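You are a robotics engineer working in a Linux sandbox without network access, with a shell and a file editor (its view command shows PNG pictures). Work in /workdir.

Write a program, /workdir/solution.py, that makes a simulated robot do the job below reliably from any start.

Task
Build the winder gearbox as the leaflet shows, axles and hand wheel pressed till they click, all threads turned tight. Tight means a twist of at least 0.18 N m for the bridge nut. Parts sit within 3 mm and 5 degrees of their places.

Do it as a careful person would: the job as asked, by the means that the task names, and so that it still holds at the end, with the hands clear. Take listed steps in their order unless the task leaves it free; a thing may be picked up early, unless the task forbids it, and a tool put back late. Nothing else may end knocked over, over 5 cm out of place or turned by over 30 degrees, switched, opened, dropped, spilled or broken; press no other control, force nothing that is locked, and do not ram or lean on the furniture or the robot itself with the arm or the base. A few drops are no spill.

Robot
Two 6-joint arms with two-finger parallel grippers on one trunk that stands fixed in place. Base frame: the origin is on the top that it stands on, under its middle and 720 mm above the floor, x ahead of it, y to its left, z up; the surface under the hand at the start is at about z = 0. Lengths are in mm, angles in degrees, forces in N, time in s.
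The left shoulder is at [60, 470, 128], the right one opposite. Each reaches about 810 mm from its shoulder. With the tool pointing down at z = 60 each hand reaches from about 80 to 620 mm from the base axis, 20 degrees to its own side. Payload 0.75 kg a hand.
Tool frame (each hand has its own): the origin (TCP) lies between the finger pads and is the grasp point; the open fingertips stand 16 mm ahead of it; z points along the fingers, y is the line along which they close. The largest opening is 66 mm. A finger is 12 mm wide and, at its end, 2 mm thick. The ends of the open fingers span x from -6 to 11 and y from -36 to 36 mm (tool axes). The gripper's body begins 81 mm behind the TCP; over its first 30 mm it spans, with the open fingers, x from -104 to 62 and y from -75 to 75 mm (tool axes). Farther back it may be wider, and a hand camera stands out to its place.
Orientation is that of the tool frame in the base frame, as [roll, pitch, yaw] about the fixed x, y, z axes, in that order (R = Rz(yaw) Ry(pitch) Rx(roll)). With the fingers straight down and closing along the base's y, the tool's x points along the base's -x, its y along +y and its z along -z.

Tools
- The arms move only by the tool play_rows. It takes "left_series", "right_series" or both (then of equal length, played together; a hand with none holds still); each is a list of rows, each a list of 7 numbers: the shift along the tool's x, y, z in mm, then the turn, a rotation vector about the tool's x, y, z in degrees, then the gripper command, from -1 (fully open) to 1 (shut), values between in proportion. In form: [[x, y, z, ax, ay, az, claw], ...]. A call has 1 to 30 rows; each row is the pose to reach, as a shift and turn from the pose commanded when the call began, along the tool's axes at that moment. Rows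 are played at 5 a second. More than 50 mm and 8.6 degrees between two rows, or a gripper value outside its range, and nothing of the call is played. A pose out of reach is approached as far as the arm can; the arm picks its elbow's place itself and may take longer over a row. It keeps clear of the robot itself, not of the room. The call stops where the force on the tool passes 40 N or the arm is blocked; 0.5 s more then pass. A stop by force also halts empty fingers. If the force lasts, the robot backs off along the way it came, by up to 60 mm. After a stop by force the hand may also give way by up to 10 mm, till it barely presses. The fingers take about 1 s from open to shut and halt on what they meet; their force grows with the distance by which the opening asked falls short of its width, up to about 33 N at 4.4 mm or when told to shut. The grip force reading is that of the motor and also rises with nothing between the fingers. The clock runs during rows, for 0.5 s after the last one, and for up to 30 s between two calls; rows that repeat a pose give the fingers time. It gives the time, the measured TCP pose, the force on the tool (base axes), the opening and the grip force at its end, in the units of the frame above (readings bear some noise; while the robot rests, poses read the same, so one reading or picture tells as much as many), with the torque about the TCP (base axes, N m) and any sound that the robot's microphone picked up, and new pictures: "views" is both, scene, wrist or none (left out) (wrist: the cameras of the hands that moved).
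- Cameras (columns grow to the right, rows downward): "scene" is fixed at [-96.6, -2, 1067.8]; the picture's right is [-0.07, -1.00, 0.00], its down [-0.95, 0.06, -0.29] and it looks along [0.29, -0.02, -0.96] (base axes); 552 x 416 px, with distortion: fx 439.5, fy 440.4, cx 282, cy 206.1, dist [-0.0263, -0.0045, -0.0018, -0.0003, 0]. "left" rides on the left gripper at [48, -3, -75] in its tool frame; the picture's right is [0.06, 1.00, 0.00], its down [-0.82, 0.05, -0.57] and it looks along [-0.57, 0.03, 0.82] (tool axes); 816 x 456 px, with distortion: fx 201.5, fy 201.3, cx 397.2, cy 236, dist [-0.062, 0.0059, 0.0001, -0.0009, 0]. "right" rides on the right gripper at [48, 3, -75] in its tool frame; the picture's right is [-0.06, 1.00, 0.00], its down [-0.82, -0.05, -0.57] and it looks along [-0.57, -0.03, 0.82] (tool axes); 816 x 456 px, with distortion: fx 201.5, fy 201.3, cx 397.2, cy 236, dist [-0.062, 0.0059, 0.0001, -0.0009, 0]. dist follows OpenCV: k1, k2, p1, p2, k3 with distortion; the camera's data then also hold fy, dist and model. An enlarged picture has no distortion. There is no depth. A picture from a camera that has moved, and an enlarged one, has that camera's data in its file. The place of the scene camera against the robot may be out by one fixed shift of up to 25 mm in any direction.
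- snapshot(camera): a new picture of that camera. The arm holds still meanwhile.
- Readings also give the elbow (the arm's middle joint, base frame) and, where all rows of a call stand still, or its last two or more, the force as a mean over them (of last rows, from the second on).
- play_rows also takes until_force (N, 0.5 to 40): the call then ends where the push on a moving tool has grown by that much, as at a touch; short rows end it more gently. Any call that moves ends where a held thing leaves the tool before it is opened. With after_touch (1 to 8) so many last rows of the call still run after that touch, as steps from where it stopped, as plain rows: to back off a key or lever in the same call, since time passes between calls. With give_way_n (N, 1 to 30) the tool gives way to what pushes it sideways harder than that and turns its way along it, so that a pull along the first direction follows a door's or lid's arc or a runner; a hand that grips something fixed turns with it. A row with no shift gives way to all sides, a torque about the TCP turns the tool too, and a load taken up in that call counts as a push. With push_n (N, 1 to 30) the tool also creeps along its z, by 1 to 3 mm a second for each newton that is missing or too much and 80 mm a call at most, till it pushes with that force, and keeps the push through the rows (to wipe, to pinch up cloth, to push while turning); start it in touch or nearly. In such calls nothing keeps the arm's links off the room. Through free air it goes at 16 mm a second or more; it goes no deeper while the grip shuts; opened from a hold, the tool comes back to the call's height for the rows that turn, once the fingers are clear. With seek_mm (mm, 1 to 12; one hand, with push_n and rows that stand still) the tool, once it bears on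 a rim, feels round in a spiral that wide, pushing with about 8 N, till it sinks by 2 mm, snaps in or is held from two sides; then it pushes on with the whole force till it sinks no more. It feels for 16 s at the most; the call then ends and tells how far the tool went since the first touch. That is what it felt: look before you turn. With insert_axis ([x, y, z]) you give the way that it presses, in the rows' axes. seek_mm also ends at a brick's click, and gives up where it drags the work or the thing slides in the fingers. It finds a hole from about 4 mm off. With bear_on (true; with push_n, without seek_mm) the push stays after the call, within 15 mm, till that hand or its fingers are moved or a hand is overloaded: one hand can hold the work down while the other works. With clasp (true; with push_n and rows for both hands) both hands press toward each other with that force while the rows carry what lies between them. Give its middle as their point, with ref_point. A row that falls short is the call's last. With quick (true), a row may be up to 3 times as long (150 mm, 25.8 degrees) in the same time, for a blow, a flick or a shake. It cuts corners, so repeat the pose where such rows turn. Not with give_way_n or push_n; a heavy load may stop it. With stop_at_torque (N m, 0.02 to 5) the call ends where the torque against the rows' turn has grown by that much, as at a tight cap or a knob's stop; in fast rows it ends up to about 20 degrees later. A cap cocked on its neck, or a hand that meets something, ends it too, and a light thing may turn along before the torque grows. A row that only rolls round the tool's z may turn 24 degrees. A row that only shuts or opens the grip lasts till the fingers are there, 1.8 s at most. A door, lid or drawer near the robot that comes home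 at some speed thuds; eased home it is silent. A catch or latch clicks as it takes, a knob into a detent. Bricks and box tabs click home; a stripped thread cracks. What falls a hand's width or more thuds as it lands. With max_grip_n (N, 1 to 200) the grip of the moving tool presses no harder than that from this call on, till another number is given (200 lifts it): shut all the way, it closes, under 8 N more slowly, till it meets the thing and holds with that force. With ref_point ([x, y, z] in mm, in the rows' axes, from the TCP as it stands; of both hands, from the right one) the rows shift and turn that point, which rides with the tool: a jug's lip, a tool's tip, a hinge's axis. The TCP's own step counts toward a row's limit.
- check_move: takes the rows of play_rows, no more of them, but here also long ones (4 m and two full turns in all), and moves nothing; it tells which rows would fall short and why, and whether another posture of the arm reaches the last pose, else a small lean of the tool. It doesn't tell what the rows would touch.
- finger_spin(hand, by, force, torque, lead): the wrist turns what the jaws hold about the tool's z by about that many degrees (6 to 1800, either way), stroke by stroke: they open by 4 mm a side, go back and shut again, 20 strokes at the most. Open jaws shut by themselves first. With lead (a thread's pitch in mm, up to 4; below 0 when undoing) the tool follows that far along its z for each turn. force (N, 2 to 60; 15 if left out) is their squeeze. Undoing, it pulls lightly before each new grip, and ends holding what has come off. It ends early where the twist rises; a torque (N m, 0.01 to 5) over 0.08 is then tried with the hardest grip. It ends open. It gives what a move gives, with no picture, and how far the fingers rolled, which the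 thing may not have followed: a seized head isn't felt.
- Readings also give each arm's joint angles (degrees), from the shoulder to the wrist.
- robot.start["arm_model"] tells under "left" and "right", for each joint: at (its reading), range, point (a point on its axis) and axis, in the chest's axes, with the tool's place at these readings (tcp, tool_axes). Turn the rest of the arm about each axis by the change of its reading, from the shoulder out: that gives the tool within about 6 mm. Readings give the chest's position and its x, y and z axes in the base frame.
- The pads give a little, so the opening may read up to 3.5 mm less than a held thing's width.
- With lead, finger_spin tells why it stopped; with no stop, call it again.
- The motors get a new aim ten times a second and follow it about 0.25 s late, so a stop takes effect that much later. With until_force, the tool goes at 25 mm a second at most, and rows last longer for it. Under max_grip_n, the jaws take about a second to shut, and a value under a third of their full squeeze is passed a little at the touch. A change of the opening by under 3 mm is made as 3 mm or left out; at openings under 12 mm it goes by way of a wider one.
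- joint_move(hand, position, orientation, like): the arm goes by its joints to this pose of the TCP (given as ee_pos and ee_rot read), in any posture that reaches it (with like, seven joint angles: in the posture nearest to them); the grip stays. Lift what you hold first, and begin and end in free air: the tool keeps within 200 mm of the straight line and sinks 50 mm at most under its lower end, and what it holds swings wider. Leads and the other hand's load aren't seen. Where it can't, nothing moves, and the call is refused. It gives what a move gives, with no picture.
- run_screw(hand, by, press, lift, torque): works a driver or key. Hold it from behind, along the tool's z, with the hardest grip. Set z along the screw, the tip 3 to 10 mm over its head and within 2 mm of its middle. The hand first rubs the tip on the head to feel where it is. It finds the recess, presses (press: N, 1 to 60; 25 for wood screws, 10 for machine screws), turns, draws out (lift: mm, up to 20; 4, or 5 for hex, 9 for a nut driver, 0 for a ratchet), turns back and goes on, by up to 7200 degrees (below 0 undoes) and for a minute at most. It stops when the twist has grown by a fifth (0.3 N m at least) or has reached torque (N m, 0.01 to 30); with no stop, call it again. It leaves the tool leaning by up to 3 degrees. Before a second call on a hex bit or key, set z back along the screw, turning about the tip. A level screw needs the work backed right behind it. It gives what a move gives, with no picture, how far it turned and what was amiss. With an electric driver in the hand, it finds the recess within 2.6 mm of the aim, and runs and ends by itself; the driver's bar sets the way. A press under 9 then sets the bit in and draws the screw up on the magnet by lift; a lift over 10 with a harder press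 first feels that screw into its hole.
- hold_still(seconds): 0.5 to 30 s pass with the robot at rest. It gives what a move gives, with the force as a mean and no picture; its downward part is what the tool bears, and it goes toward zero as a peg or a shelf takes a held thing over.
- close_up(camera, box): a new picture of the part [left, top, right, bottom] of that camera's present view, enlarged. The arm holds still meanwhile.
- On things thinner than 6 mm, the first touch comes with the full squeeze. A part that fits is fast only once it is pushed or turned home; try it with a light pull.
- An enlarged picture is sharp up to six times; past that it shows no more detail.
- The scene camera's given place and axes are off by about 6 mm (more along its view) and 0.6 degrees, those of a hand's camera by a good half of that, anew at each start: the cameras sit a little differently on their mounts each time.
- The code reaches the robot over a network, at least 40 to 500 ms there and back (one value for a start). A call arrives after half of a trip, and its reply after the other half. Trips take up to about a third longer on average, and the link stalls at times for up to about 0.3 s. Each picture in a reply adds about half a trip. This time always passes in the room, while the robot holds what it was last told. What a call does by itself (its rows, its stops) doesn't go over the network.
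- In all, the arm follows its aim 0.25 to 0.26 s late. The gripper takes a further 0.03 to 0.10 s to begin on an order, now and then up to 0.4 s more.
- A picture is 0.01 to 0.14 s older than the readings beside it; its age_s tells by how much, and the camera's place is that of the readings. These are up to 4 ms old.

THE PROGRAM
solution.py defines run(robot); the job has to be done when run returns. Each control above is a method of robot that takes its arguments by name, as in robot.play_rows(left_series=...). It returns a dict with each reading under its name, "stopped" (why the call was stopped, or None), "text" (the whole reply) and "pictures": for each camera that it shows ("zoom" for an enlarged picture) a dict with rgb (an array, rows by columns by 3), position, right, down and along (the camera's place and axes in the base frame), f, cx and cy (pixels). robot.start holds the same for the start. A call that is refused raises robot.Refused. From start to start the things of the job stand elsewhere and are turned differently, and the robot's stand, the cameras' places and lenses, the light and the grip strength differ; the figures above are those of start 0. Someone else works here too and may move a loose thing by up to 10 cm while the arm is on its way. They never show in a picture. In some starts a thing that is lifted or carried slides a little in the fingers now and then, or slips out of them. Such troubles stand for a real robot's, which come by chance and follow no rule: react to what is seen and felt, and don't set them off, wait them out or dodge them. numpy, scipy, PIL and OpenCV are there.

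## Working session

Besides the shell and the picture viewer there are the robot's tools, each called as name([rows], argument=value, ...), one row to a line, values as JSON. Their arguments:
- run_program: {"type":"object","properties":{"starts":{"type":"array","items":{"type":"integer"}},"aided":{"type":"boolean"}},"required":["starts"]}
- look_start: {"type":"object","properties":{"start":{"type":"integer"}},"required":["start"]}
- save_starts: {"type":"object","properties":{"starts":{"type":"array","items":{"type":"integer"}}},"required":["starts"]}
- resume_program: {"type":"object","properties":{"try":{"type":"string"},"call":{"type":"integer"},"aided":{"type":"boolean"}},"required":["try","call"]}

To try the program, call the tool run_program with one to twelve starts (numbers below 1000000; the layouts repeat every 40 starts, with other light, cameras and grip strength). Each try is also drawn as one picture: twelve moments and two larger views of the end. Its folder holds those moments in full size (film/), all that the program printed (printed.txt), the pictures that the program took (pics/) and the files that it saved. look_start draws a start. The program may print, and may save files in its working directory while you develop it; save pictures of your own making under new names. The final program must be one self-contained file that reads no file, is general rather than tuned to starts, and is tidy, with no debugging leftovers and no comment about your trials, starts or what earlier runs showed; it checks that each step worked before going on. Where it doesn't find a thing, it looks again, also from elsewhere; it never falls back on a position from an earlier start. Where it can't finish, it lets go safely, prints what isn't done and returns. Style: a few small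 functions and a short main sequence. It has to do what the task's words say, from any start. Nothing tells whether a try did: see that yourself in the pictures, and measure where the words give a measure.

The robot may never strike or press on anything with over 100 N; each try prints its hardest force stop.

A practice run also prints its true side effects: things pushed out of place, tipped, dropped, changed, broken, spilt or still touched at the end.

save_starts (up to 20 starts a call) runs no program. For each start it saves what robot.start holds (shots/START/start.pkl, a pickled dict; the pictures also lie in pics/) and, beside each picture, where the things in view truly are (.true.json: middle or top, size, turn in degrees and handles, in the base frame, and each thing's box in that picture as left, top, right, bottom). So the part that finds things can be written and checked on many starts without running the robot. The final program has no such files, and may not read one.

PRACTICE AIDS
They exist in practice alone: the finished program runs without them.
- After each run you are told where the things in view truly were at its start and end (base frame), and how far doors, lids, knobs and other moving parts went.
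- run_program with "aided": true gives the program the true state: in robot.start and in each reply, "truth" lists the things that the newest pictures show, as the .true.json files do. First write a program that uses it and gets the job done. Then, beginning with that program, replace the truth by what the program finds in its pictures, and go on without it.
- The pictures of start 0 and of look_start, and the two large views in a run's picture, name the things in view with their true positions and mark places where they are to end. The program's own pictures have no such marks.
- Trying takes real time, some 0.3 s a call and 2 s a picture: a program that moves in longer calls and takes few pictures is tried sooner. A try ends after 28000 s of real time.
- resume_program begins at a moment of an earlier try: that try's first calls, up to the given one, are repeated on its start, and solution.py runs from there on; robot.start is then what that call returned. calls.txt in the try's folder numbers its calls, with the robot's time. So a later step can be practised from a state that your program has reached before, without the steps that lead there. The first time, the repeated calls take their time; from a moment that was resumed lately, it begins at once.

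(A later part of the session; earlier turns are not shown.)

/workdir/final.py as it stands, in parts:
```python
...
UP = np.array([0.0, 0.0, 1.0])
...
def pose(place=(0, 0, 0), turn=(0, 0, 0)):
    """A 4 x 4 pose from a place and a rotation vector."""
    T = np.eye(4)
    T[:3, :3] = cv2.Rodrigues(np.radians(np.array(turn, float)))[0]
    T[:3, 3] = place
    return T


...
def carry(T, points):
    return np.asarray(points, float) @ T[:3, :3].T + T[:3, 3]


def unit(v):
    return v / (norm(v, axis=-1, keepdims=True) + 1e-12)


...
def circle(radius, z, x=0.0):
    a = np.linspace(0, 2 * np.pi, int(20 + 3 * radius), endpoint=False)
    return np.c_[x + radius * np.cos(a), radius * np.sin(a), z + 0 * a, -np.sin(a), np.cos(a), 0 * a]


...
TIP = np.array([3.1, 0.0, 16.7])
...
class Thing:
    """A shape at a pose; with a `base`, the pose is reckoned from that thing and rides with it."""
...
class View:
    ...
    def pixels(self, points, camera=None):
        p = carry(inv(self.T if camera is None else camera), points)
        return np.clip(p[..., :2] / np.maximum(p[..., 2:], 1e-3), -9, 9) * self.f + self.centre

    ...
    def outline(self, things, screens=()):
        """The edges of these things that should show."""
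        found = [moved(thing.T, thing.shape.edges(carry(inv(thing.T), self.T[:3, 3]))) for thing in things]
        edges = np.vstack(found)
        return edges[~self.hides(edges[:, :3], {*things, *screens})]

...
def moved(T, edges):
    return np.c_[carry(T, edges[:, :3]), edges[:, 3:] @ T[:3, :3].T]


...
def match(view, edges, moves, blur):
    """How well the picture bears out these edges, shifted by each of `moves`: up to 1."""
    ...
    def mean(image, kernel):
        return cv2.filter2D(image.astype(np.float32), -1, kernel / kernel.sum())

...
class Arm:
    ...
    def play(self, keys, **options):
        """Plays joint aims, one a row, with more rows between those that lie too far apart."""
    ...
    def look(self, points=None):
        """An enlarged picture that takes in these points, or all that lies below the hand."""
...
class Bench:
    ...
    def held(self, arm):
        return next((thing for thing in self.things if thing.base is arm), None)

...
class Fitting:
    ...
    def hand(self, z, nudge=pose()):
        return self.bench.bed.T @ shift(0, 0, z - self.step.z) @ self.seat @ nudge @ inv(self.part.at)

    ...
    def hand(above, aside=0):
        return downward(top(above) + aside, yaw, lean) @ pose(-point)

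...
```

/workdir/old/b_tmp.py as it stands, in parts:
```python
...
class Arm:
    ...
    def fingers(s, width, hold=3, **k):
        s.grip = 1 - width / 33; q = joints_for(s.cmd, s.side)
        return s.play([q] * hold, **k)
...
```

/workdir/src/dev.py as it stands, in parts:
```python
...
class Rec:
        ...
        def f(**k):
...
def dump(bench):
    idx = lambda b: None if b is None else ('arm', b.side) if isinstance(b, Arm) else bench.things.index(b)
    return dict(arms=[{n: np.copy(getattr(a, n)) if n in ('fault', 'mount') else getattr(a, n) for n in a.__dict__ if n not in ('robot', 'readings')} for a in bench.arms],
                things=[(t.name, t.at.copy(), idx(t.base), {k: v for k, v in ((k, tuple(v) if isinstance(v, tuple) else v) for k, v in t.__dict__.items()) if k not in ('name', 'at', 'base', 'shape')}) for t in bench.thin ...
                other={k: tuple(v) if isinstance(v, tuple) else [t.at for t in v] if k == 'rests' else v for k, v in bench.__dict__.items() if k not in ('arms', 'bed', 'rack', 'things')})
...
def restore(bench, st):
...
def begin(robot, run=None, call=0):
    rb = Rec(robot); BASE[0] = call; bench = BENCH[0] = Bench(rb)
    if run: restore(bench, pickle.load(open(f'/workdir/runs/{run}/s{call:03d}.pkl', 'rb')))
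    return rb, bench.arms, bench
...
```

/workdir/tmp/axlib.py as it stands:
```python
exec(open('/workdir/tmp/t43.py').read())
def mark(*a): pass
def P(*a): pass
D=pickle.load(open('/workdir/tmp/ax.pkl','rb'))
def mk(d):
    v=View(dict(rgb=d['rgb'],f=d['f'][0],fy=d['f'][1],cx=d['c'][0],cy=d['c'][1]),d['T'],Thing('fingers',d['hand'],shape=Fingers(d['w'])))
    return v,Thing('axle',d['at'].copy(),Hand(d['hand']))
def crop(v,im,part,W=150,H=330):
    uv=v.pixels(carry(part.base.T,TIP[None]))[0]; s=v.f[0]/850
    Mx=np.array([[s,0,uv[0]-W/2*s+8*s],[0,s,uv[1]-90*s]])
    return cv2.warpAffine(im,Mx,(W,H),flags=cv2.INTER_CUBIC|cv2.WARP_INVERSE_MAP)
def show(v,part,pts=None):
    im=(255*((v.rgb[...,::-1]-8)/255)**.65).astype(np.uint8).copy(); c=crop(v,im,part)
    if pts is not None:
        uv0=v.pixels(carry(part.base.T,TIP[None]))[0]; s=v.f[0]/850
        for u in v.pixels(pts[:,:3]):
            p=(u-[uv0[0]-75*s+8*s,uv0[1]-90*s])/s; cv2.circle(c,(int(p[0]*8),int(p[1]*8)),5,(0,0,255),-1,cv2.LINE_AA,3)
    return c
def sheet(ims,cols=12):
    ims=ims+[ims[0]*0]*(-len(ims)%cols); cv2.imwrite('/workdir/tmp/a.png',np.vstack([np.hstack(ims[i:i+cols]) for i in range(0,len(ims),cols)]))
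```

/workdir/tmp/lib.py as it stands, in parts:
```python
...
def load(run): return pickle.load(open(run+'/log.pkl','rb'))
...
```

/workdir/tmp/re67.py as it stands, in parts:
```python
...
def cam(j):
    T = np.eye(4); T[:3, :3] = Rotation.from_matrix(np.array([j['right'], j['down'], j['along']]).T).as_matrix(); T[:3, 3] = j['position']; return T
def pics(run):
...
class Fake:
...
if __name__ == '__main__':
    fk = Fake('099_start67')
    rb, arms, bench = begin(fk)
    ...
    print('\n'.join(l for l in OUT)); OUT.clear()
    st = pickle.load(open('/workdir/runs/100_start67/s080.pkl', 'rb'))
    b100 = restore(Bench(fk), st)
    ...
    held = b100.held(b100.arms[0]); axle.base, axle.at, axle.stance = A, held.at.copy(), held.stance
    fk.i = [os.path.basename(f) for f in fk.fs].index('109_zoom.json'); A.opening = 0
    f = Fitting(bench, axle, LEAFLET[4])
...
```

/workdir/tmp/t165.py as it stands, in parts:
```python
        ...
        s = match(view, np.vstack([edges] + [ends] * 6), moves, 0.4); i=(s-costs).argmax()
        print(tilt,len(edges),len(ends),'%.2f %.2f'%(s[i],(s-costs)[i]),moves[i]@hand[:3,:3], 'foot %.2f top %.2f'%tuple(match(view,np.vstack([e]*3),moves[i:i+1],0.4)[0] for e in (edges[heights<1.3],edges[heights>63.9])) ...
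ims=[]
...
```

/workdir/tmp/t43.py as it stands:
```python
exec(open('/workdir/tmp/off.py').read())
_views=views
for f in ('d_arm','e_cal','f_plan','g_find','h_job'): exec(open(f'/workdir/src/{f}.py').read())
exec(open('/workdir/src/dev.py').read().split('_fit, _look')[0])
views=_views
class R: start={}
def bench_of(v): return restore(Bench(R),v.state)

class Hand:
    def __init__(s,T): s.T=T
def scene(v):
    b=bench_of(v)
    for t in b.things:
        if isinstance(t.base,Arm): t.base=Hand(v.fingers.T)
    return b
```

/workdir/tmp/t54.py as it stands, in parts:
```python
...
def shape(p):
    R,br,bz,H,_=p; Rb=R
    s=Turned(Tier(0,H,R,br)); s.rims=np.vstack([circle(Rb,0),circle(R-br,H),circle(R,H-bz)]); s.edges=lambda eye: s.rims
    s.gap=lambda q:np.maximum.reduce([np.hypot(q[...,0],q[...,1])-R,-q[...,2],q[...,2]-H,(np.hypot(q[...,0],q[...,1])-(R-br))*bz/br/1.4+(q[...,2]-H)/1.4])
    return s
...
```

View /workdir/tmp/a.png

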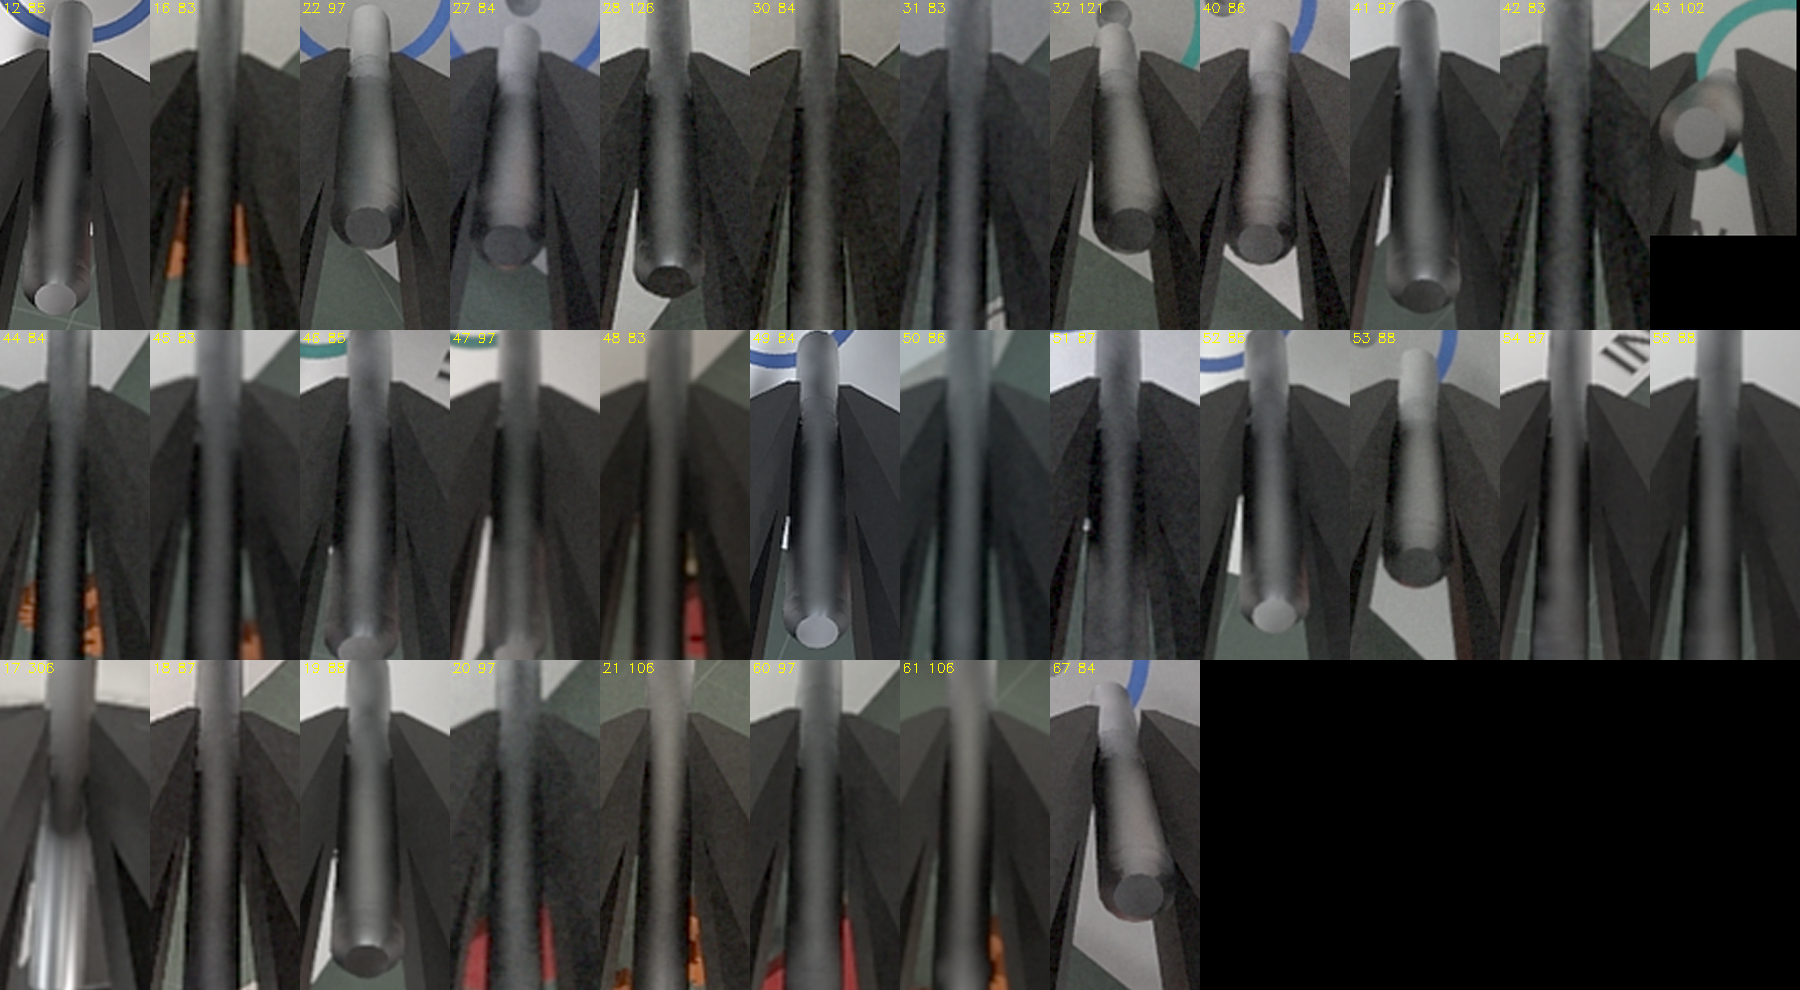

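```bash
cd /workdir && sed -n 1,112p src/f_plan.py; cat > tmp/t172.py <<'EOF'
exec(open('/workdir/tmp/axlib.py').read())
# lean of each first view, and shape fit
L=[]
for d in D:
    v,p=mk(d); ax=(d['at'][:3,2]); L.append(np.degrees(np.arctan2(ax[0],-ax[2])))
L=np.array(L); print(np.histogram(L,np.arange(-50,60,4)))
sel=[d for d,l in zip(D,L) if d['run'][9:] in ('22','27','32','53','67','28','41','49','12','52','19') and d['n']<300][::2][:24]
rs=np.arange(1.4,2.3,.1); bs=np.arange(0.8,4.1,.4); Rs=(2.8,2.9,3.0,3.1)
A=[];B=[]
for d in sel:
    v,p=mk(d); hand=d['hand']
    moves=np.array(list(product(np.arange(-1.5,1.6,.1),np.arange(-.5,.6,.1),[0])))@hand[:3,:3].T
    sc=[match(v,moved(p.T,circle(r,64)),moves,0.25) for r in rs]
    A.append([s.max() for s in sc]); i=int(np.argmax(A[-1])); m=moves[sc[i].argmax()]
    if A[-1][i]<0.6: continue
    T=pose(m)@p.T; eye=carry(inv(T),v.T[:3,3]); row=[]
    for R_ in Rs:
        rr=[]
        for b in bs:
            c=circle(R_,64-b); far=c[:,:2]@eye[:2]<0
            rr.append(match(v,moved(T,np.vstack([c[far]]*2)),np.zeros((1,3)),0.25)[0])
        row.append(rr)
    B.append(row)
print(rs,np.mean(A,0),sep='\n'); print(np.max(A,1)); print(bs); print(np.mean(B,0))
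EOF
time python3 tmp/t172.py
```

```text
# ---------------------------------------------------------------- room for the hand

Grip = namedtuple("Grip", "height width")
GRIPS = {"axle": Grip(27, 6), "short spacer": Grip(4, 13), "medium spacer": Grip(10, 13),
         "long spacer": Grip(18, 13), "pillar": Grip(36, 13), "input gear": Grip(52, 14),
         "double gear": Grip(11.5, 27), "output gear": Grip(13, 30.6), "bridge": Grip(1, 30),
         "nut": Grip(6.5, 26), "hand wheel": Grip(7, 42)}
GRIPS.update({name: Grip(shape.middle - 4, 2 * shape.body.radius) for name, shape in FALLEN.items()})
WORK_MIDDLE = np.array([250.0, 300.0, 0.0])  # of the left arm
CLEAR = 95.0  # whatever is carried this high passes over everything
HAND_BOXES = np.array([[(-35, -75, -111), (30, 75, -81)], [(-120, -25, -140), (-60, 25, -88)],
                       [(30, -25, -110), (62, 25, -68)], [(-45, -40, -240), (45, 40, -111)]], float)
HAND_CORNERS = np.array([np.where((i & 1, i & 2, i & 4), *box) for box in HAND_BOXES for i in range(8)])
STANDS = (0, 40, 270, 300), (0, 24, 57, 300)  # heights, and how far the stands at the back lean away there
TRUNK = np.vstack([circle(45, z) for z in (20, 60, 100, 130)] + [circle(22, z, -z / 4) for z in range(80, 400, 20)]
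                  + [circle(radius, z) + np.r_[SHOULDER * [1, side, 0], 0, 0, 0] for side in (1, -1)
                     for radius, z in ((110, 10), (110, 50), (110, 88), (85, 88), (55, 130), (55, 180))])[:, :3]


def hand_at(point, yaw, lean=0):
    """The tool's pose with the fingertips at this point."""
    return downward(point, yaw, lean) @ pose(-TIP)


def strain(T, side):
    """How awkward this pose is for an arm; infinite out of reach."""
    span = norm(wrist_of(T, side))
    if span > 592:
        return np.inf
    q = joints_for(T, side)
    if abs(q[5]) > 160 or abs(q[0]) > 150 or not 15 < q[4] < 122:
        return np.inf
    return (q[5] / 110) ** 2 + (max(0, span - 555) / 25) ** 2


def clearance(T, opening, points, backdrop):
    """How near the hand comes to these points and to the leaning backdrop on its way down to T."""
    p = carry(inv(T), points - UP * np.arange(0, 60, 12)[:, None, None])
    boxes = [np.maximum(low - p, p - high).max(-1).min() for low, high in HAND_BOXES]
    x, _, z = carry(T, HAND_CORNERS).T
    return min(Fingers(opening).gap(p).min(), *boxes, (backdrop + np.interp(z, *STANDS) - x).min())


def crowding(room):
    return max(0, 14 - room) ** 2 / 20 + 30 * (room < 0)


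def stance(bench, arm, foot, grip, lean, yaws, part, *obstacles):
    """The cost and yaw of the best way for this arm to take this grip on what stands at `foot`."""
    if norm(foot - SHOULDER * [1, arm.side, 0]) > 570 + 4 * abs(lean):
        return np.inf, 0
    points = np.vstack([TRUNK, *obstacles] + [carry(thing.T, thing.shape.rims[::3, :3]) for thing in bench.others(part)
                                              if norm((thing.place - foot)[:2]) > 5 and not isinstance(thing.shape, Plate)])
    points = np.vstack([points[norm((points - foot)[:, :2], axis=1) < 260], -999 * UP])
    options = [(np.inf, 0)]
    for yaw in yaws:
        low, high = (hand_at((*foot[:2], z + grip.height), yaw, lean) for z in (foot[2], CLEAR))
        cost = max(strain(low, arm.side), strain(high, arm.side))
        if cost < min(options)[0]:
            room = clearance(low, grip.width + 12, points, bench.backdrop + 20 * (part.name == "bridge"))
            options.append((cost + crowding(room), yaw))
    return min(options)


ALL_ROUND = range(0, 360, 15)
Move = namedtuple("Move", "cost arm lean pick_yaw place_yaw goal")


def best_move(bench, part, start, goal, leans):
    """The handiest way for one arm to bring a part from one pose to another; a nut is turned badly at full stretch."""
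    best, ways = Move(np.inf, *[None] * 5), [(ALL_ROUND, ALL_ROUND)]
    if len(part.shape.yaws) > 1:
        ways = [[[heading(T[:3, 0]) + flip] for T in (start, goal)] for flip in (0, 180)]
    for lean, arm, yaws in product(leans, bench.arms, ways):
        cost, chosen = abs(lean) / 6, []
        for T, choice in zip((start, goal), yaws):
            if cost < best.cost:
                extra, yaw = stance(bench, arm, T[:3, 3], GRIPS[part.name], lean, choice, part)
                cost, chosen = cost + extra * (4 if part.name == "nut" and T[2, 3] > BED_TOP else 1), chosen + [yaw]
        if cost < best.cost:
            best = Move(cost, arm, lean, *chosen, goal)
    return best


LEANS = 0, 8, -8, 16, -16, 24, -24


def free_holes(bench, plate, pitch):
    holes = [plate.T @ shift(i * pitch, 0, AXLE_FOOT) for i in range(-2, 3)]
    return [T for T in holes if all(norm(T[:3, 3] - thing.place) > 5 for thing in bench.things)]


def bare_spots(bench, part, spots, margin):
    """Those of these spots on the table that have room for the part, as poses."""
    spots = np.array([(x, y, 2.0) for x, y in spots])
    room = np.min([thing.gap(spots + UP * thing.place[2]) for thing in bench.others(part) + bench.rests], axis=0)
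    return [shift(x, y, 0) for x, y, _ in spots[room > part.shape.half[0] + margin]]


def stops(bench, part):
    """Where a part may be set down on its way: an axle in a free hole, anything else on the bare table."""
    if part.name == "axle":
        return free_holes(bench, bench.bed, PITCH)
    spots = sorted(product(range(95, 320, 20), range(-300, 301, 25)),
                   key=lambda spot: norm(np.abs(spot) + SHOULDER[:2] * (-1, 1)))
    return bare_spots(bench, part, spots, 16)[:40]


def next_move(bench, part, goal, straight):
    """The move to the goal, or to a stop on the way there if two moves are handier than one."""
(array([ 0,  0,  0,  0,  0,  0, 30,  0, 17,  0,  9,  2, 80,  9, 39,  5, 72,  0,  1,  5,  1,  0,  0,  0,  0,  0,  0]), array([-50, -46, -42, -38, -34, -30, -26, -22, -18, -14, -10,  -6,  -2,   2,   6,  10,  14,  18,  22,  26,  30,  34,  38,  42,  46,  50,  54,  58]))
[1.4 1.5 1.6 1.7 1.8 1.9 2.  2.1 2.2]
[0.61 0.63 0.65 0.64 0.63 0.61 0.57 0.53 0.49]
[0.66 0.57 0.78 0.6  0.61 0.88 0.72 0.69 0.78 0.64 0.54 0.56 0.5  0.51 0.55 0.58 0.63 0.79 0.67 0.84 0.86 0.64 0.63 0.81]
[0.8 1.2 1.6 2.  2.4 2.8 3.2 3.6 4. ]
[[ 0.5   0.56  0.48  0.38  0.15 -0.02 -0.1  -0.16 -0.1 ]
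 [ 0.43  0.54  0.52  0.43  0.27  0.04 -0.03 -0.1  -0.1 ]
 [ 0.36  0.51  0.56  0.48  0.36  0.16  0.03 -0.07 -0.09]
 [ 0.3   0.45  0.54  0.52  0.43  0.24  0.09 -0.   -0.07]]
real	0m1.403s
user	0m1.506s
sys	0m0.076s
```

```bash
cd /workdir && cat > tmp/t173.py <<'EOF'
__name__='x'
exec(open('/workdir/tmp/re67.py').read())
fk = Fake('099_start67'); rb, arms, bench = begin(fk)
st = pickle.load(open('/workdir/runs/100_start67/s080.pkl', 'rb')); restore(bench, st); A=arms[0]; at=bench.held(A).at
names=[os.path.basename(f) for f in fk.fs]; out=[]
for nm in names[names.index('109_zoom.json'):]:
    j=json.load(open('/workdir/runs/099_start67/pics/'+nm)); fk.i=names.index(nm); A.opening=0
    if j['position'][2]>200 or j['position'][1]<-80 or j['position'][1]>0: continue
    A.play([A.command]); v=A.look()
    uv=v.pixels(carry(A.T@at,np.array([[0,0,0],[0,0,64]])))
    lo=np.maximum(uv.min(0)-[50,70],0).astype(int); hi=np.minimum(uv.max(0)+[50,70],v.size).astype(int)
    out.append(dict(run='099_start67',n=int(nm.split('_')[0]),rgb=(v.rgb[lo[1]:hi[1],lo[0]:hi[0]]-8).astype(np.uint8),f=v.f,c=v.centre-lo,T=v.T,hand=v.fingers.T,w=v.fingers.shape.width,at=at))
pickle.dump(out,open('/workdir/tmp/ax67.pkl','wb')); print(len(out))
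EOF
python3 tmp/t173.py; cat > tmp/t174.py <<'EOF'
exec(open('/workdir/tmp/axlib.py').read())
E=pickle.load(open('/workdir/tmp/ax67.pkl','rb'))
def lean(d): ax=d['at'][:3,2]; return np.degrees(np.arctan2(ax[0],-ax[2]))
print(lean(E[0]), sorted({(d['run'][9:],round(lean(d))) for d in D if lean(d)>10}))
ims=[]
for d in E[:10]+E[10::5]:
    v,p=mk(d); c=show(v,p); cv2.putText(c,'%d'%d['n'],(2,12),0,.45,(0,255,255)); ims.append(c)
sheet(ims)
for d in E[:3]+[D[-1]]:
    view,part=mk(d); hand=d['hand']; print(d['n'])
    moves = np.array(list(product(np.arange(-7, 7.1, 0.5), [0], range(-9, 10)))) @ hand[:3, :3].T
    costs = norm(moves, axis=1) / 33 + (moves @ unit(part.place - view.T[:3, 3]) / 12) ** 2
    for tilt in range(-12,7,3):
        tipped = hand @ pose(TIP, (0, tilt, 0)) @ pose(-TIP) @ part.at
        edges = view.outline([Thing(part.name, tipped)])
        h = carry(inv(tipped), edges[:, :3])[:, 2]
        ends = edges[(h < 1.3) | (h > 63.9)]
        s = match(view, np.vstack([edges] + [ends] * 6), moves, 0.4); i=(s-costs).argmax()
        print(tilt,'%.2f %.2f'%(s[i],(s-costs)[i]),moves[i]@hand[:3,:3], ' '.join('%s(%d) %.2f'%(n,len(e),match(view,np.vstack([e]*12),moves[i:i+1],0.4)[0]) for n,e in (('foot',edges[h<1.3]),('top',edges[h>63.9]),('ring',edges[abs(h-62.8)<.01]),('side',edges[(h>1.3)&(h<62.7)]))))
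EOF
time python3 tmp/t174.py
```

```text
120
8.11545706421248 [('40', 11), ('40', 16), ('40', 17), ('40', 18), ('43', 24), ('43', 27), ('43', 30)]
109
-12 0.50 0.40 [-3.  0. -1.] foot(4) 0.47 top(25) 0.52 ring(29) 0.40 side(62) 0.52
-9 0.43 0.39 [-1. -0. -1.] foot(6) -0.30 top(25) 0.54 ring(29) 0.36 side(60) 0.67
-6 0.39 0.39 [0. 0. 0.] foot(9) -0.07 top(25) 0.58 ring(29) 0.13 side(54) 0.73
-3 0.38 0.32 [ 2. -0.  1.] foot(11) 0.20 top(25) 0.55 ring(29) 0.32 side(51) 0.59
0 0.28 0.26 [0.5 0.  0. ] foot(14) 0.17 top(25) 0.44 ring(29) 0.07 side(51) 0.74
3 0.33 0.26 [ 2. -0.  1.] foot(16) 0.06 top(25) 0.45 ring(29) 0.06 side(54) 0.69
6 0.36 0.23 [ 3.5 -0.   2. ] foot(16) 0.15 top(25) 0.44 ring(29) 0.12 side(56) 0.61
115
-12 0.49 0.38 [-3.5  0.  -1. ] foot(4) 0.30 top(25) 0.56 ring(29) 0.34 side(62) 0.48
-9 0.43 0.37 [-2. -0.  0.] foot(6) -0.27 top(25) 0.58 ring(29) 0.23 side(60) 0.60
-6 0.33 0.33 [0. 0. 0.] foot(9) -0.45 top(25) 0.56 ring(29) 0.16 side(54) 0.48
-3 0.42 0.35 [ 2. -0.  1.] foot(11) 0.16 top(25) 0.54 ring(29) 0.46 side(51) 0.54
0 0.36 0.35 [ 0.5  0.  -0. ] foot(14) 0.36 top(25) 0.45 ring(29) 0.01 side(51) 0.71
3 0.29 0.22 [ 2. -0.  1.] foot(16) -0.03 top(25) 0.48 ring(29) 0.01 side(54) 0.57
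6 0.36 0.24 [3.5 0.  2. ] foot(16) 0.12 top(25) 0.50 ring(29) 0.05 side(56) 0.61
123
-12 0.43 0.33 [-3. -0. -1.] foot(4) 0.19 top(25) 0.51 ring(29) 0.47 side(62) 0.33
-9 0.46 0.41 [-1. -0. -1.] foot(6) 0.44 top(25) 0.52 ring(29) 0.44 side(60) 0.57
-6 0.31 0.31 [0. 0. 0.] foot(9) -0.17 top(25) 0.53 ring(29) 0.14 side(54) 0.64
-3 0.33 0.27 [ 1.5 -0.   1. ] foot(11) 0.21 top(25) 0.52 ring(29) 0.16 side(51) 0.63
0 0.23 0.22 [ 0.5  0.  -0. ] foot(14) 0.15 top(25) 0.38 ring(29) 0.00 side(51) 0.79
3 0.22 0.20 [-0.5 -0.   0. ] foot(16) 0.06 top(25) 0.36 ring(29) 0.10 side(54) 0.66
6 0.31 0.18 [3.5 0.  2. ] foot(16) -0.04 top(25) 0.50 ring(29) 0.19 side(56) 0.50
84
-12 0.49 0.37 [-4. -0. -1.] foot(4) 0.47 top(25) 0.52 ring(29) 0.20 side(62) 0.51
-9 0.39 0.31 [-2.5 -0.   0. ] foot(6) -0.29 top(25) 0.54 ring(29) 0.18 side(60) 0.59
-6 0.31 0.31 [0. 0. 0.] foot(9) -0.22 top(25) 0.49 ring(29) 0.32 side(54) 0.52
-3 0.39 0.34 [1. 0. 1.] foot(11) 0.25 top(25) 0.54 ring(29) 0.19 side(51) 0.61
0 0.30 0.30 [0. 0. 0.] foot(14) 0.30 top(25) 0.44 ring(29) 0.05 side(51) 0.70
3 0.32 0.26 [1.5 0.  1. ] foot(16) 0.06 top(25) 0.46 ring(29) 0.11 side(54) 0.55
6 0.37 0.26 [3.5 0.  1. ] foot(16) 0.19 top(25) 0.47 ring(29) 0.12 side(56) 0.59
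real	0m2.808s
user	0m2.706s
sys	0m0.317s
```

View /workdir/tmp/a.png

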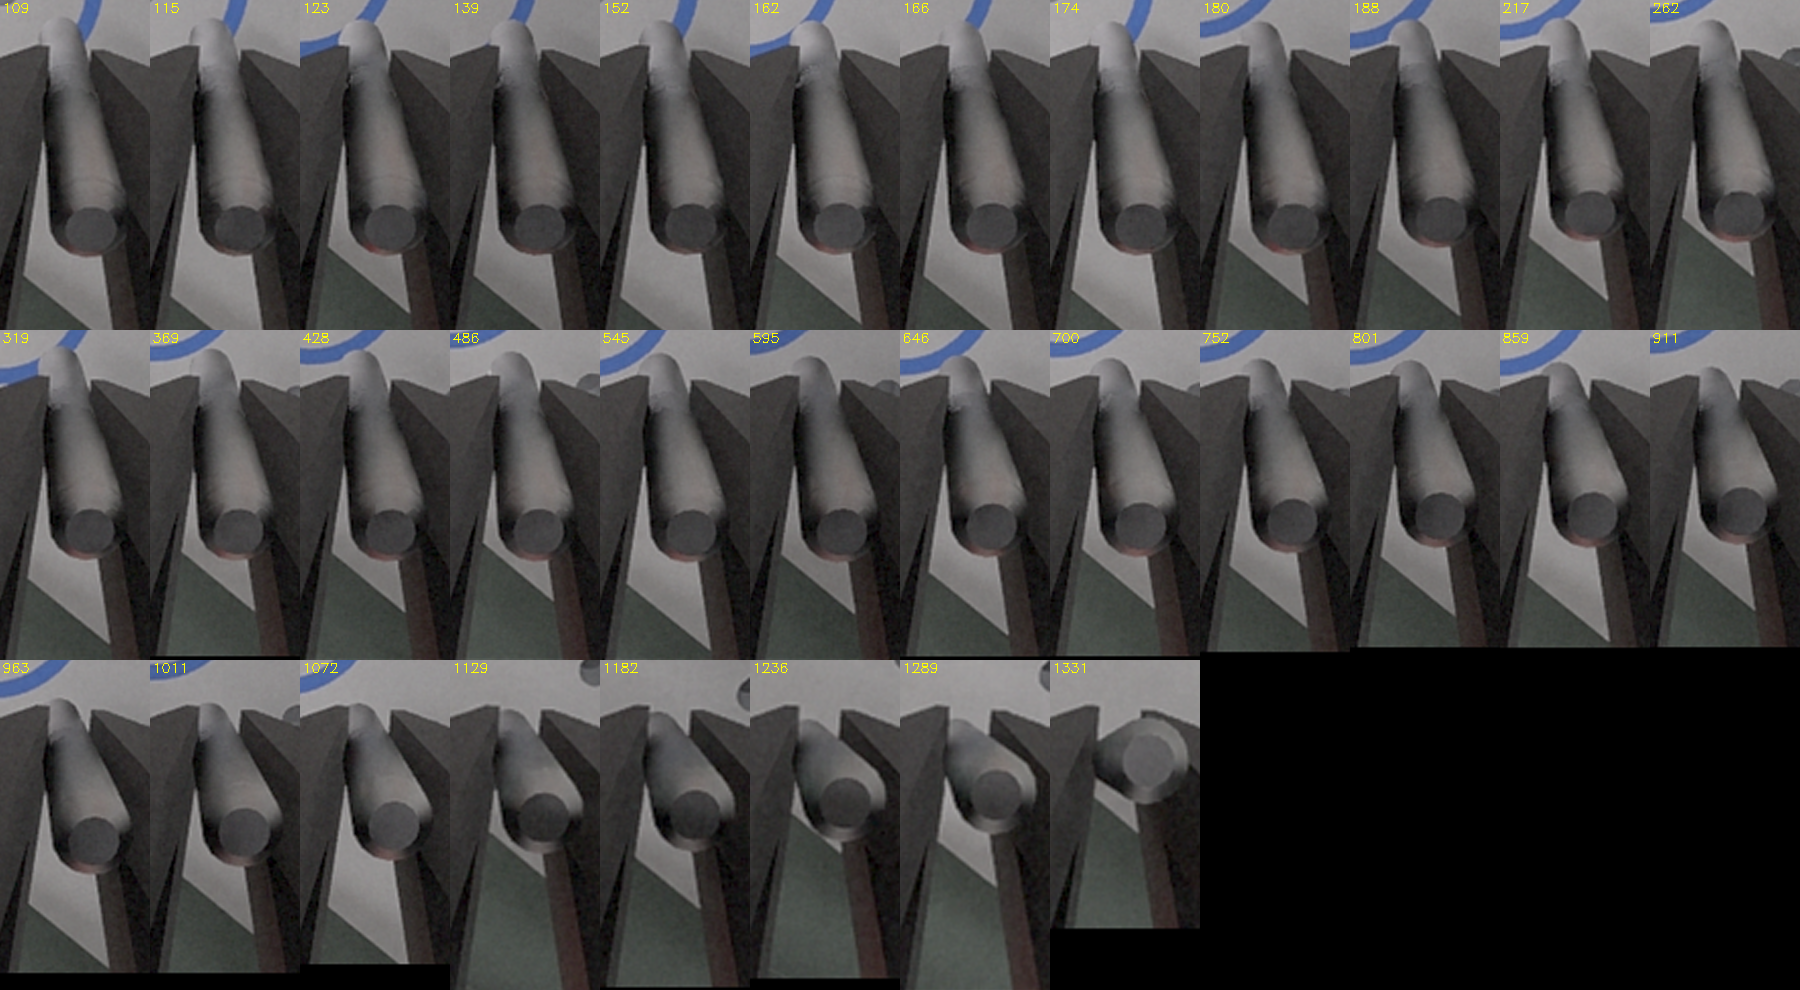

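```bash
cd /workdir && cat > tmp/t175.py <<'EOF'
exec(open('/workdir/tmp/axlib.py').read())
E=pickle.load(open('/workdir/tmp/ax67.pkl','rb'))
def lean(d): ax=d['at'][:3,2]; return np.degrees(np.arctan2(ax[0],-ax[2]))
seen=set(); S=E[:3]
for d in D:
    if (d['run'],round(lean(d)/8)) not in seen and -4<lean(d)<12: seen.add((d['run'],round(lean(d)/8))); S.append(d)
for d in S:
    view,part=mk(d); hand=d['hand']; xs=np.arange(-12,12.1,.2); ys=np.arange(-.6,.61,.2)
    moves=np.array(list(product(xs,ys,[0])))@part.T[:3,:3].T
    ax=unit(np.cross(hand[:3,1],part.T[:3,2])); moves=np.array([x*ax+y*hand[:3,1] for x in xs for y in ys])
    out=[]
    for r,blur in ((1.8,.4),(1.7,.25),(1.7,.15),(1.7,.08)):
        top=moved(part.T,circle(r,64)); s=match(view,top,moves,blur).reshape(len(xs),-1); b=s.max(1); i=b.argmax()
        near=abs(xs)<1.6
        out.append('%.2f/%.2f(%4.1f,%4.1f)'%(b[near].max(),b[abs(xs)>2.5].max(),xs[i],ys[s[i].argmax()]))
    print(d['run'][9:],d['n'],'%.0f'%lean(d),'%.1f'%(view.f[0]/norm(view.T[:3,3]-carry(part.T,UP*64))),*out,sep='\t')
EOF
time python3 tmp/t175.py
```

```text
67	109	8	6.7	0.44/0.56(-4.2,-0.4)	0.68/0.54(-0.6, 0.0)	0.76/0.52(-0.6, 0.0)	0.76/0.51(-0.6, 0.0)
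67	115	8	6.6	0.48/0.55(-4.2,-0.2)	0.68/0.53(-1.0,-0.2)	0.74/0.53(-0.8,-0.2)	0.75/0.52(-0.8,-0.2)
67	123	8	7.0	0.38/0.53(-4.2,-0.2)	0.69/0.50(-0.8, 0.0)	0.76/0.48(-1.0,-0.2)	0.77/0.46(-1.0,-0.2)
12	85	-0	5.5	0.57/0.21(-0.6, 0.0)	0.62/0.25(-0.2, 0.0)	0.69/0.26(-0.2, 0.0)	0.73/0.25(-0.2, 0.0)
12	133	8	6.4	0.35/0.45(-3.0, 0.2)	0.56/0.46(-0.0, 0.0)	0.58/0.45(-0.0, 0.0)	0.60/0.44(-0.2, 0.0)
16	140	8	6.5	0.35/0.46(-3.4, 0.4)	0.42/0.45(-3.4, 0.6)	0.51/0.46(-0.2, 0.2)	0.55/0.47(-0.2, 0.2)
16	192	0	6.0	0.52/0.17(-0.0, 0.4)	0.68/0.15(-0.2, 0.4)	0.76/0.19(-0.2, 0.4)	0.78/0.20(-0.2, 0.4)
22	97	8	6.6	0.26/0.49(-3.0, 0.6)	0.56/0.45( 0.2, 0.2)	0.67/0.41( 0.2, 0.2)	0.72/0.38( 0.2, 0.2)
22	122	-0	6.2	0.71/0.33( 0.6, 0.2)	0.76/0.33( 0.6, 0.4)	0.77/0.36( 0.4, 0.4)	0.74/0.36( 0.4, 0.4)
27	84	8	6.7	0.37/0.49(-3.8, 0.2)	0.56/0.48(-0.2, 0.0)	0.67/0.48(-0.2, 0.0)	0.69/0.47(-0.2, 0.0)
27	189	0	6.2	0.80/0.44(-0.2,-0.2)	0.81/0.46(-0.4, 0.0)	0.82/0.44(-0.4, 0.0)	0.82/0.44(-0.4, 0.0)
28	126	0	5.7	0.76/0.37(-0.4, 0.4)	0.78/0.36(-0.4, 0.4)	0.71/0.39(-0.4, 0.4)	0.70/0.39(-0.4, 0.4)
30	105	8	7.3	0.35/0.47(-3.2, 0.4)	0.57/0.45(-0.0, 0.2)	0.75/0.43(-0.0, 0.2)	0.77/0.42(-0.0, 0.2)
31	139	8	6.6	0.45/0.49(-3.2, 0.2)	0.65/0.45( 0.4,-0.2)	0.73/0.42( 0.4, 0.0)	0.73/0.41( 0.4, 0.0)
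31	164	0	6.2	0.43/0.20(-1.0, 0.2)	0.54/0.23(-0.4, 0.2)	0.61/0.25(-0.4,-0.2)	0.63/0.24(-0.4,-0.2)
32	121	8	6.8	0.48/0.51(-4.6, 0.2)	0.54/0.48(-1.0, 0.2)	0.51/0.46(-1.4, 0.2)	0.55/0.46(-1.4, 0.2)
32	289	0	6.6	0.53/0.49(-0.6, 0.0)	0.61/0.41(-0.2, 0.0)	0.67/0.29(-0.4, 0.0)	0.68/0.25(-0.4, 0.0)
40	86	8	6.5	0.49/0.39( 0.2, 0.6)	0.72/0.42(-0.0, 0.4)	0.74/0.44(-0.0, 0.4)	0.68/0.44(-0.0, 0.4)
41	97	-0	5.6	0.81/0.36( 0.2,-0.4)	0.79/0.38( 0.2,-0.4)	0.67/0.38( 0.2,-0.4)	0.66/0.36(-0.2, 0.2)
42	134	8	6.9	0.45/0.43( 0.2,-0.6)	0.50/0.43( 0.2,-0.2)	0.61/0.44(-0.0, 0.2)	0.63/0.43(-0.0, 0.2)
42	167	-0	6.4	0.48/0.15(-0.4,-0.4)	0.62/0.19(-0.2, 0.2)	0.73/0.21(-0.4, 0.2)	0.74/0.23(-0.4, 0.2)
43	218	-0	5.6	0.55/0.13( 0.2,-0.4)	0.60/0.16( 0.4,-0.2)	0.65/0.18( 0.4, 0.0)	0.67/0.19( 0.4, 0.0)
44	133	0	6.1	0.79/0.30(-0.6,-0.4)	0.79/0.34(-0.6,-0.4)	0.74/0.36(-0.4,-0.4)	0.73/0.38(-0.6, 0.0)
45	110	0	6.3	0.76/0.32(-0.2, 0.0)	0.76/0.38(-0.2, 0.2)	0.77/0.45(-0.2, 0.4)	0.77/0.46(-0.2, 0.4)
45	133	8	6.8	0.47/0.47(-3.2, 0.0)	0.63/0.47( 0.4, 0.2)	0.69/0.47( 0.4, 0.4)	0.72/0.47( 0.4, 0.4)
46	85	-0	5.8	0.37/0.11(-0.6,-0.4)	0.45/0.17( 0.2,-0.2)	0.53/0.19( 0.2,-0.2)	0.55/0.21( 0.2,-0.2)
47	117	0	5.4	0.90/0.22(-0.2,-0.2)	0.92/0.29(-0.0,-0.2)	0.93/0.32(-0.0,-0.2)	0.93/0.32(-0.0,-0.2)
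48	140	-0	5.9	0.47/0.24(-0.2,-0.6)	0.58/0.24(-0.2, 0.2)	0.64/0.22(-0.2, 0.2)	0.65/0.22(-0.2, 0.2)
49	84	0	5.8	0.82/0.17(-0.2, 0.6)	0.86/0.31(-0.2, 0.6)	0.87/0.31(-0.4, 0.6)	0.87/0.30(-0.4, 0.6)
50	138	8	7.5	0.44/0.60(10.2, 0.4)	0.60/0.58( 0.4, 0.0)	0.70/0.49( 0.2, 0.2)	0.71/0.48(-0.0, 0.2)
50	195	-0	5.9	0.53/0.49(-0.2,-0.6)	0.45/0.56(10.4, 0.6)	0.52/0.56(10.4, 0.6)	0.54/0.50(-0.0, 0.2)
51	120	0	6.2	0.75/0.33( 0.2, 0.2)	0.74/0.34( 0.2, 0.2)	0.74/0.33(-0.0, 0.2)	0.75/0.33( 0.2, 0.2)
51	171	8	6.6	0.49/0.48(-0.2,-0.2)	0.51/0.48(-0.4, 0.2)	0.57/0.47(-0.4, 0.4)	0.58/0.46(-0.4, 0.4)
52	85	-0	5.7	0.77/0.21(-0.0, 0.0)	0.78/0.14(-0.0, 0.0)	0.77/0.16(-0.0, 0.0)	0.76/0.16(-0.0, 0.0)
53	88	8	6.4	0.44/0.43(-0.8,-0.4)	0.59/0.44(-1.0, 0.0)	0.65/0.44(-1.2, 0.0)	0.65/0.44(-1.2, 0.0)
54	141	-0	6.0	0.47/0.10(-0.2, 0.0)	0.35/0.17(-0.0, 0.0)	0.38/0.20( 0.2, 0.2)	0.40/0.20( 0.2, 0.2)
54	164	8	6.4	0.43/0.46(-3.2, 0.4)	0.62/0.49( 0.4, 0.2)	0.69/0.50( 0.4, 0.2)	0.72/0.50( 0.4, 0.2)
55	147	0	6.5	0.75/0.31( 0.6, 0.4)	0.80/0.36( 0.6, 0.4)	0.79/0.34( 0.6, 0.4)	0.78/0.35( 0.4, 0.4)
17	370	0	6.2	0.71/0.22(-0.0, 0.6)	0.79/0.23(-0.0,-0.4)	0.86/0.29(-0.2,-0.2)	0.88/0.31(-0.0,-0.2)
18	325	-0	5.5	0.57/0.49( 0.2,-0.4)	0.65/0.50( 0.2,-0.4)	0.69/0.51( 0.2,-0.6)	0.68/0.50( 0.2,-0.4)
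19	88	0	5.7	0.86/0.34( 0.6,-0.4)	0.78/0.41( 0.4,-0.6)	0.66/0.43( 0.6, 0.4)	0.68/0.42( 0.4, 0.2)
20	118	0	5.6	0.81/0.15(-0.6, 0.0)	0.83/0.21(-0.8, 0.0)	0.83/0.24(-0.8, 0.0)	0.82/0.24(-0.8, 0.0)
21	127	0	5.5	0.42/0.18(-0.6, 0.6)	0.39/0.16( 0.4,-0.2)	0.47/0.17( 0.4, 0.0)	0.49/0.17( 0.4, 0.0)
60	128	-0	5.5	0.82/0.17( 0.4,-0.2)	0.82/0.20( 0.2,-0.2)	0.81/0.25( 0.2,-0.2)	0.80/0.27( 0.2,-0.2)
61	131	0	5.2	0.58/0.11(-0.4,-0.6)	0.60/0.10(-0.4, 0.0)	0.65/0.11(-0.4, 0.0)	0.61/0.12(-0.0, 0.0)
67	84	8	6.7	0.44/0.55(-3.6,-0.4)	0.66/0.54(-0.2,-0.2)	0.73/0.52(-0.2,-0.2)	0.75/0.52(-0.2,-0.2)
real	0m2.673s
user	0m2.520s
sys	0m0.177s
```

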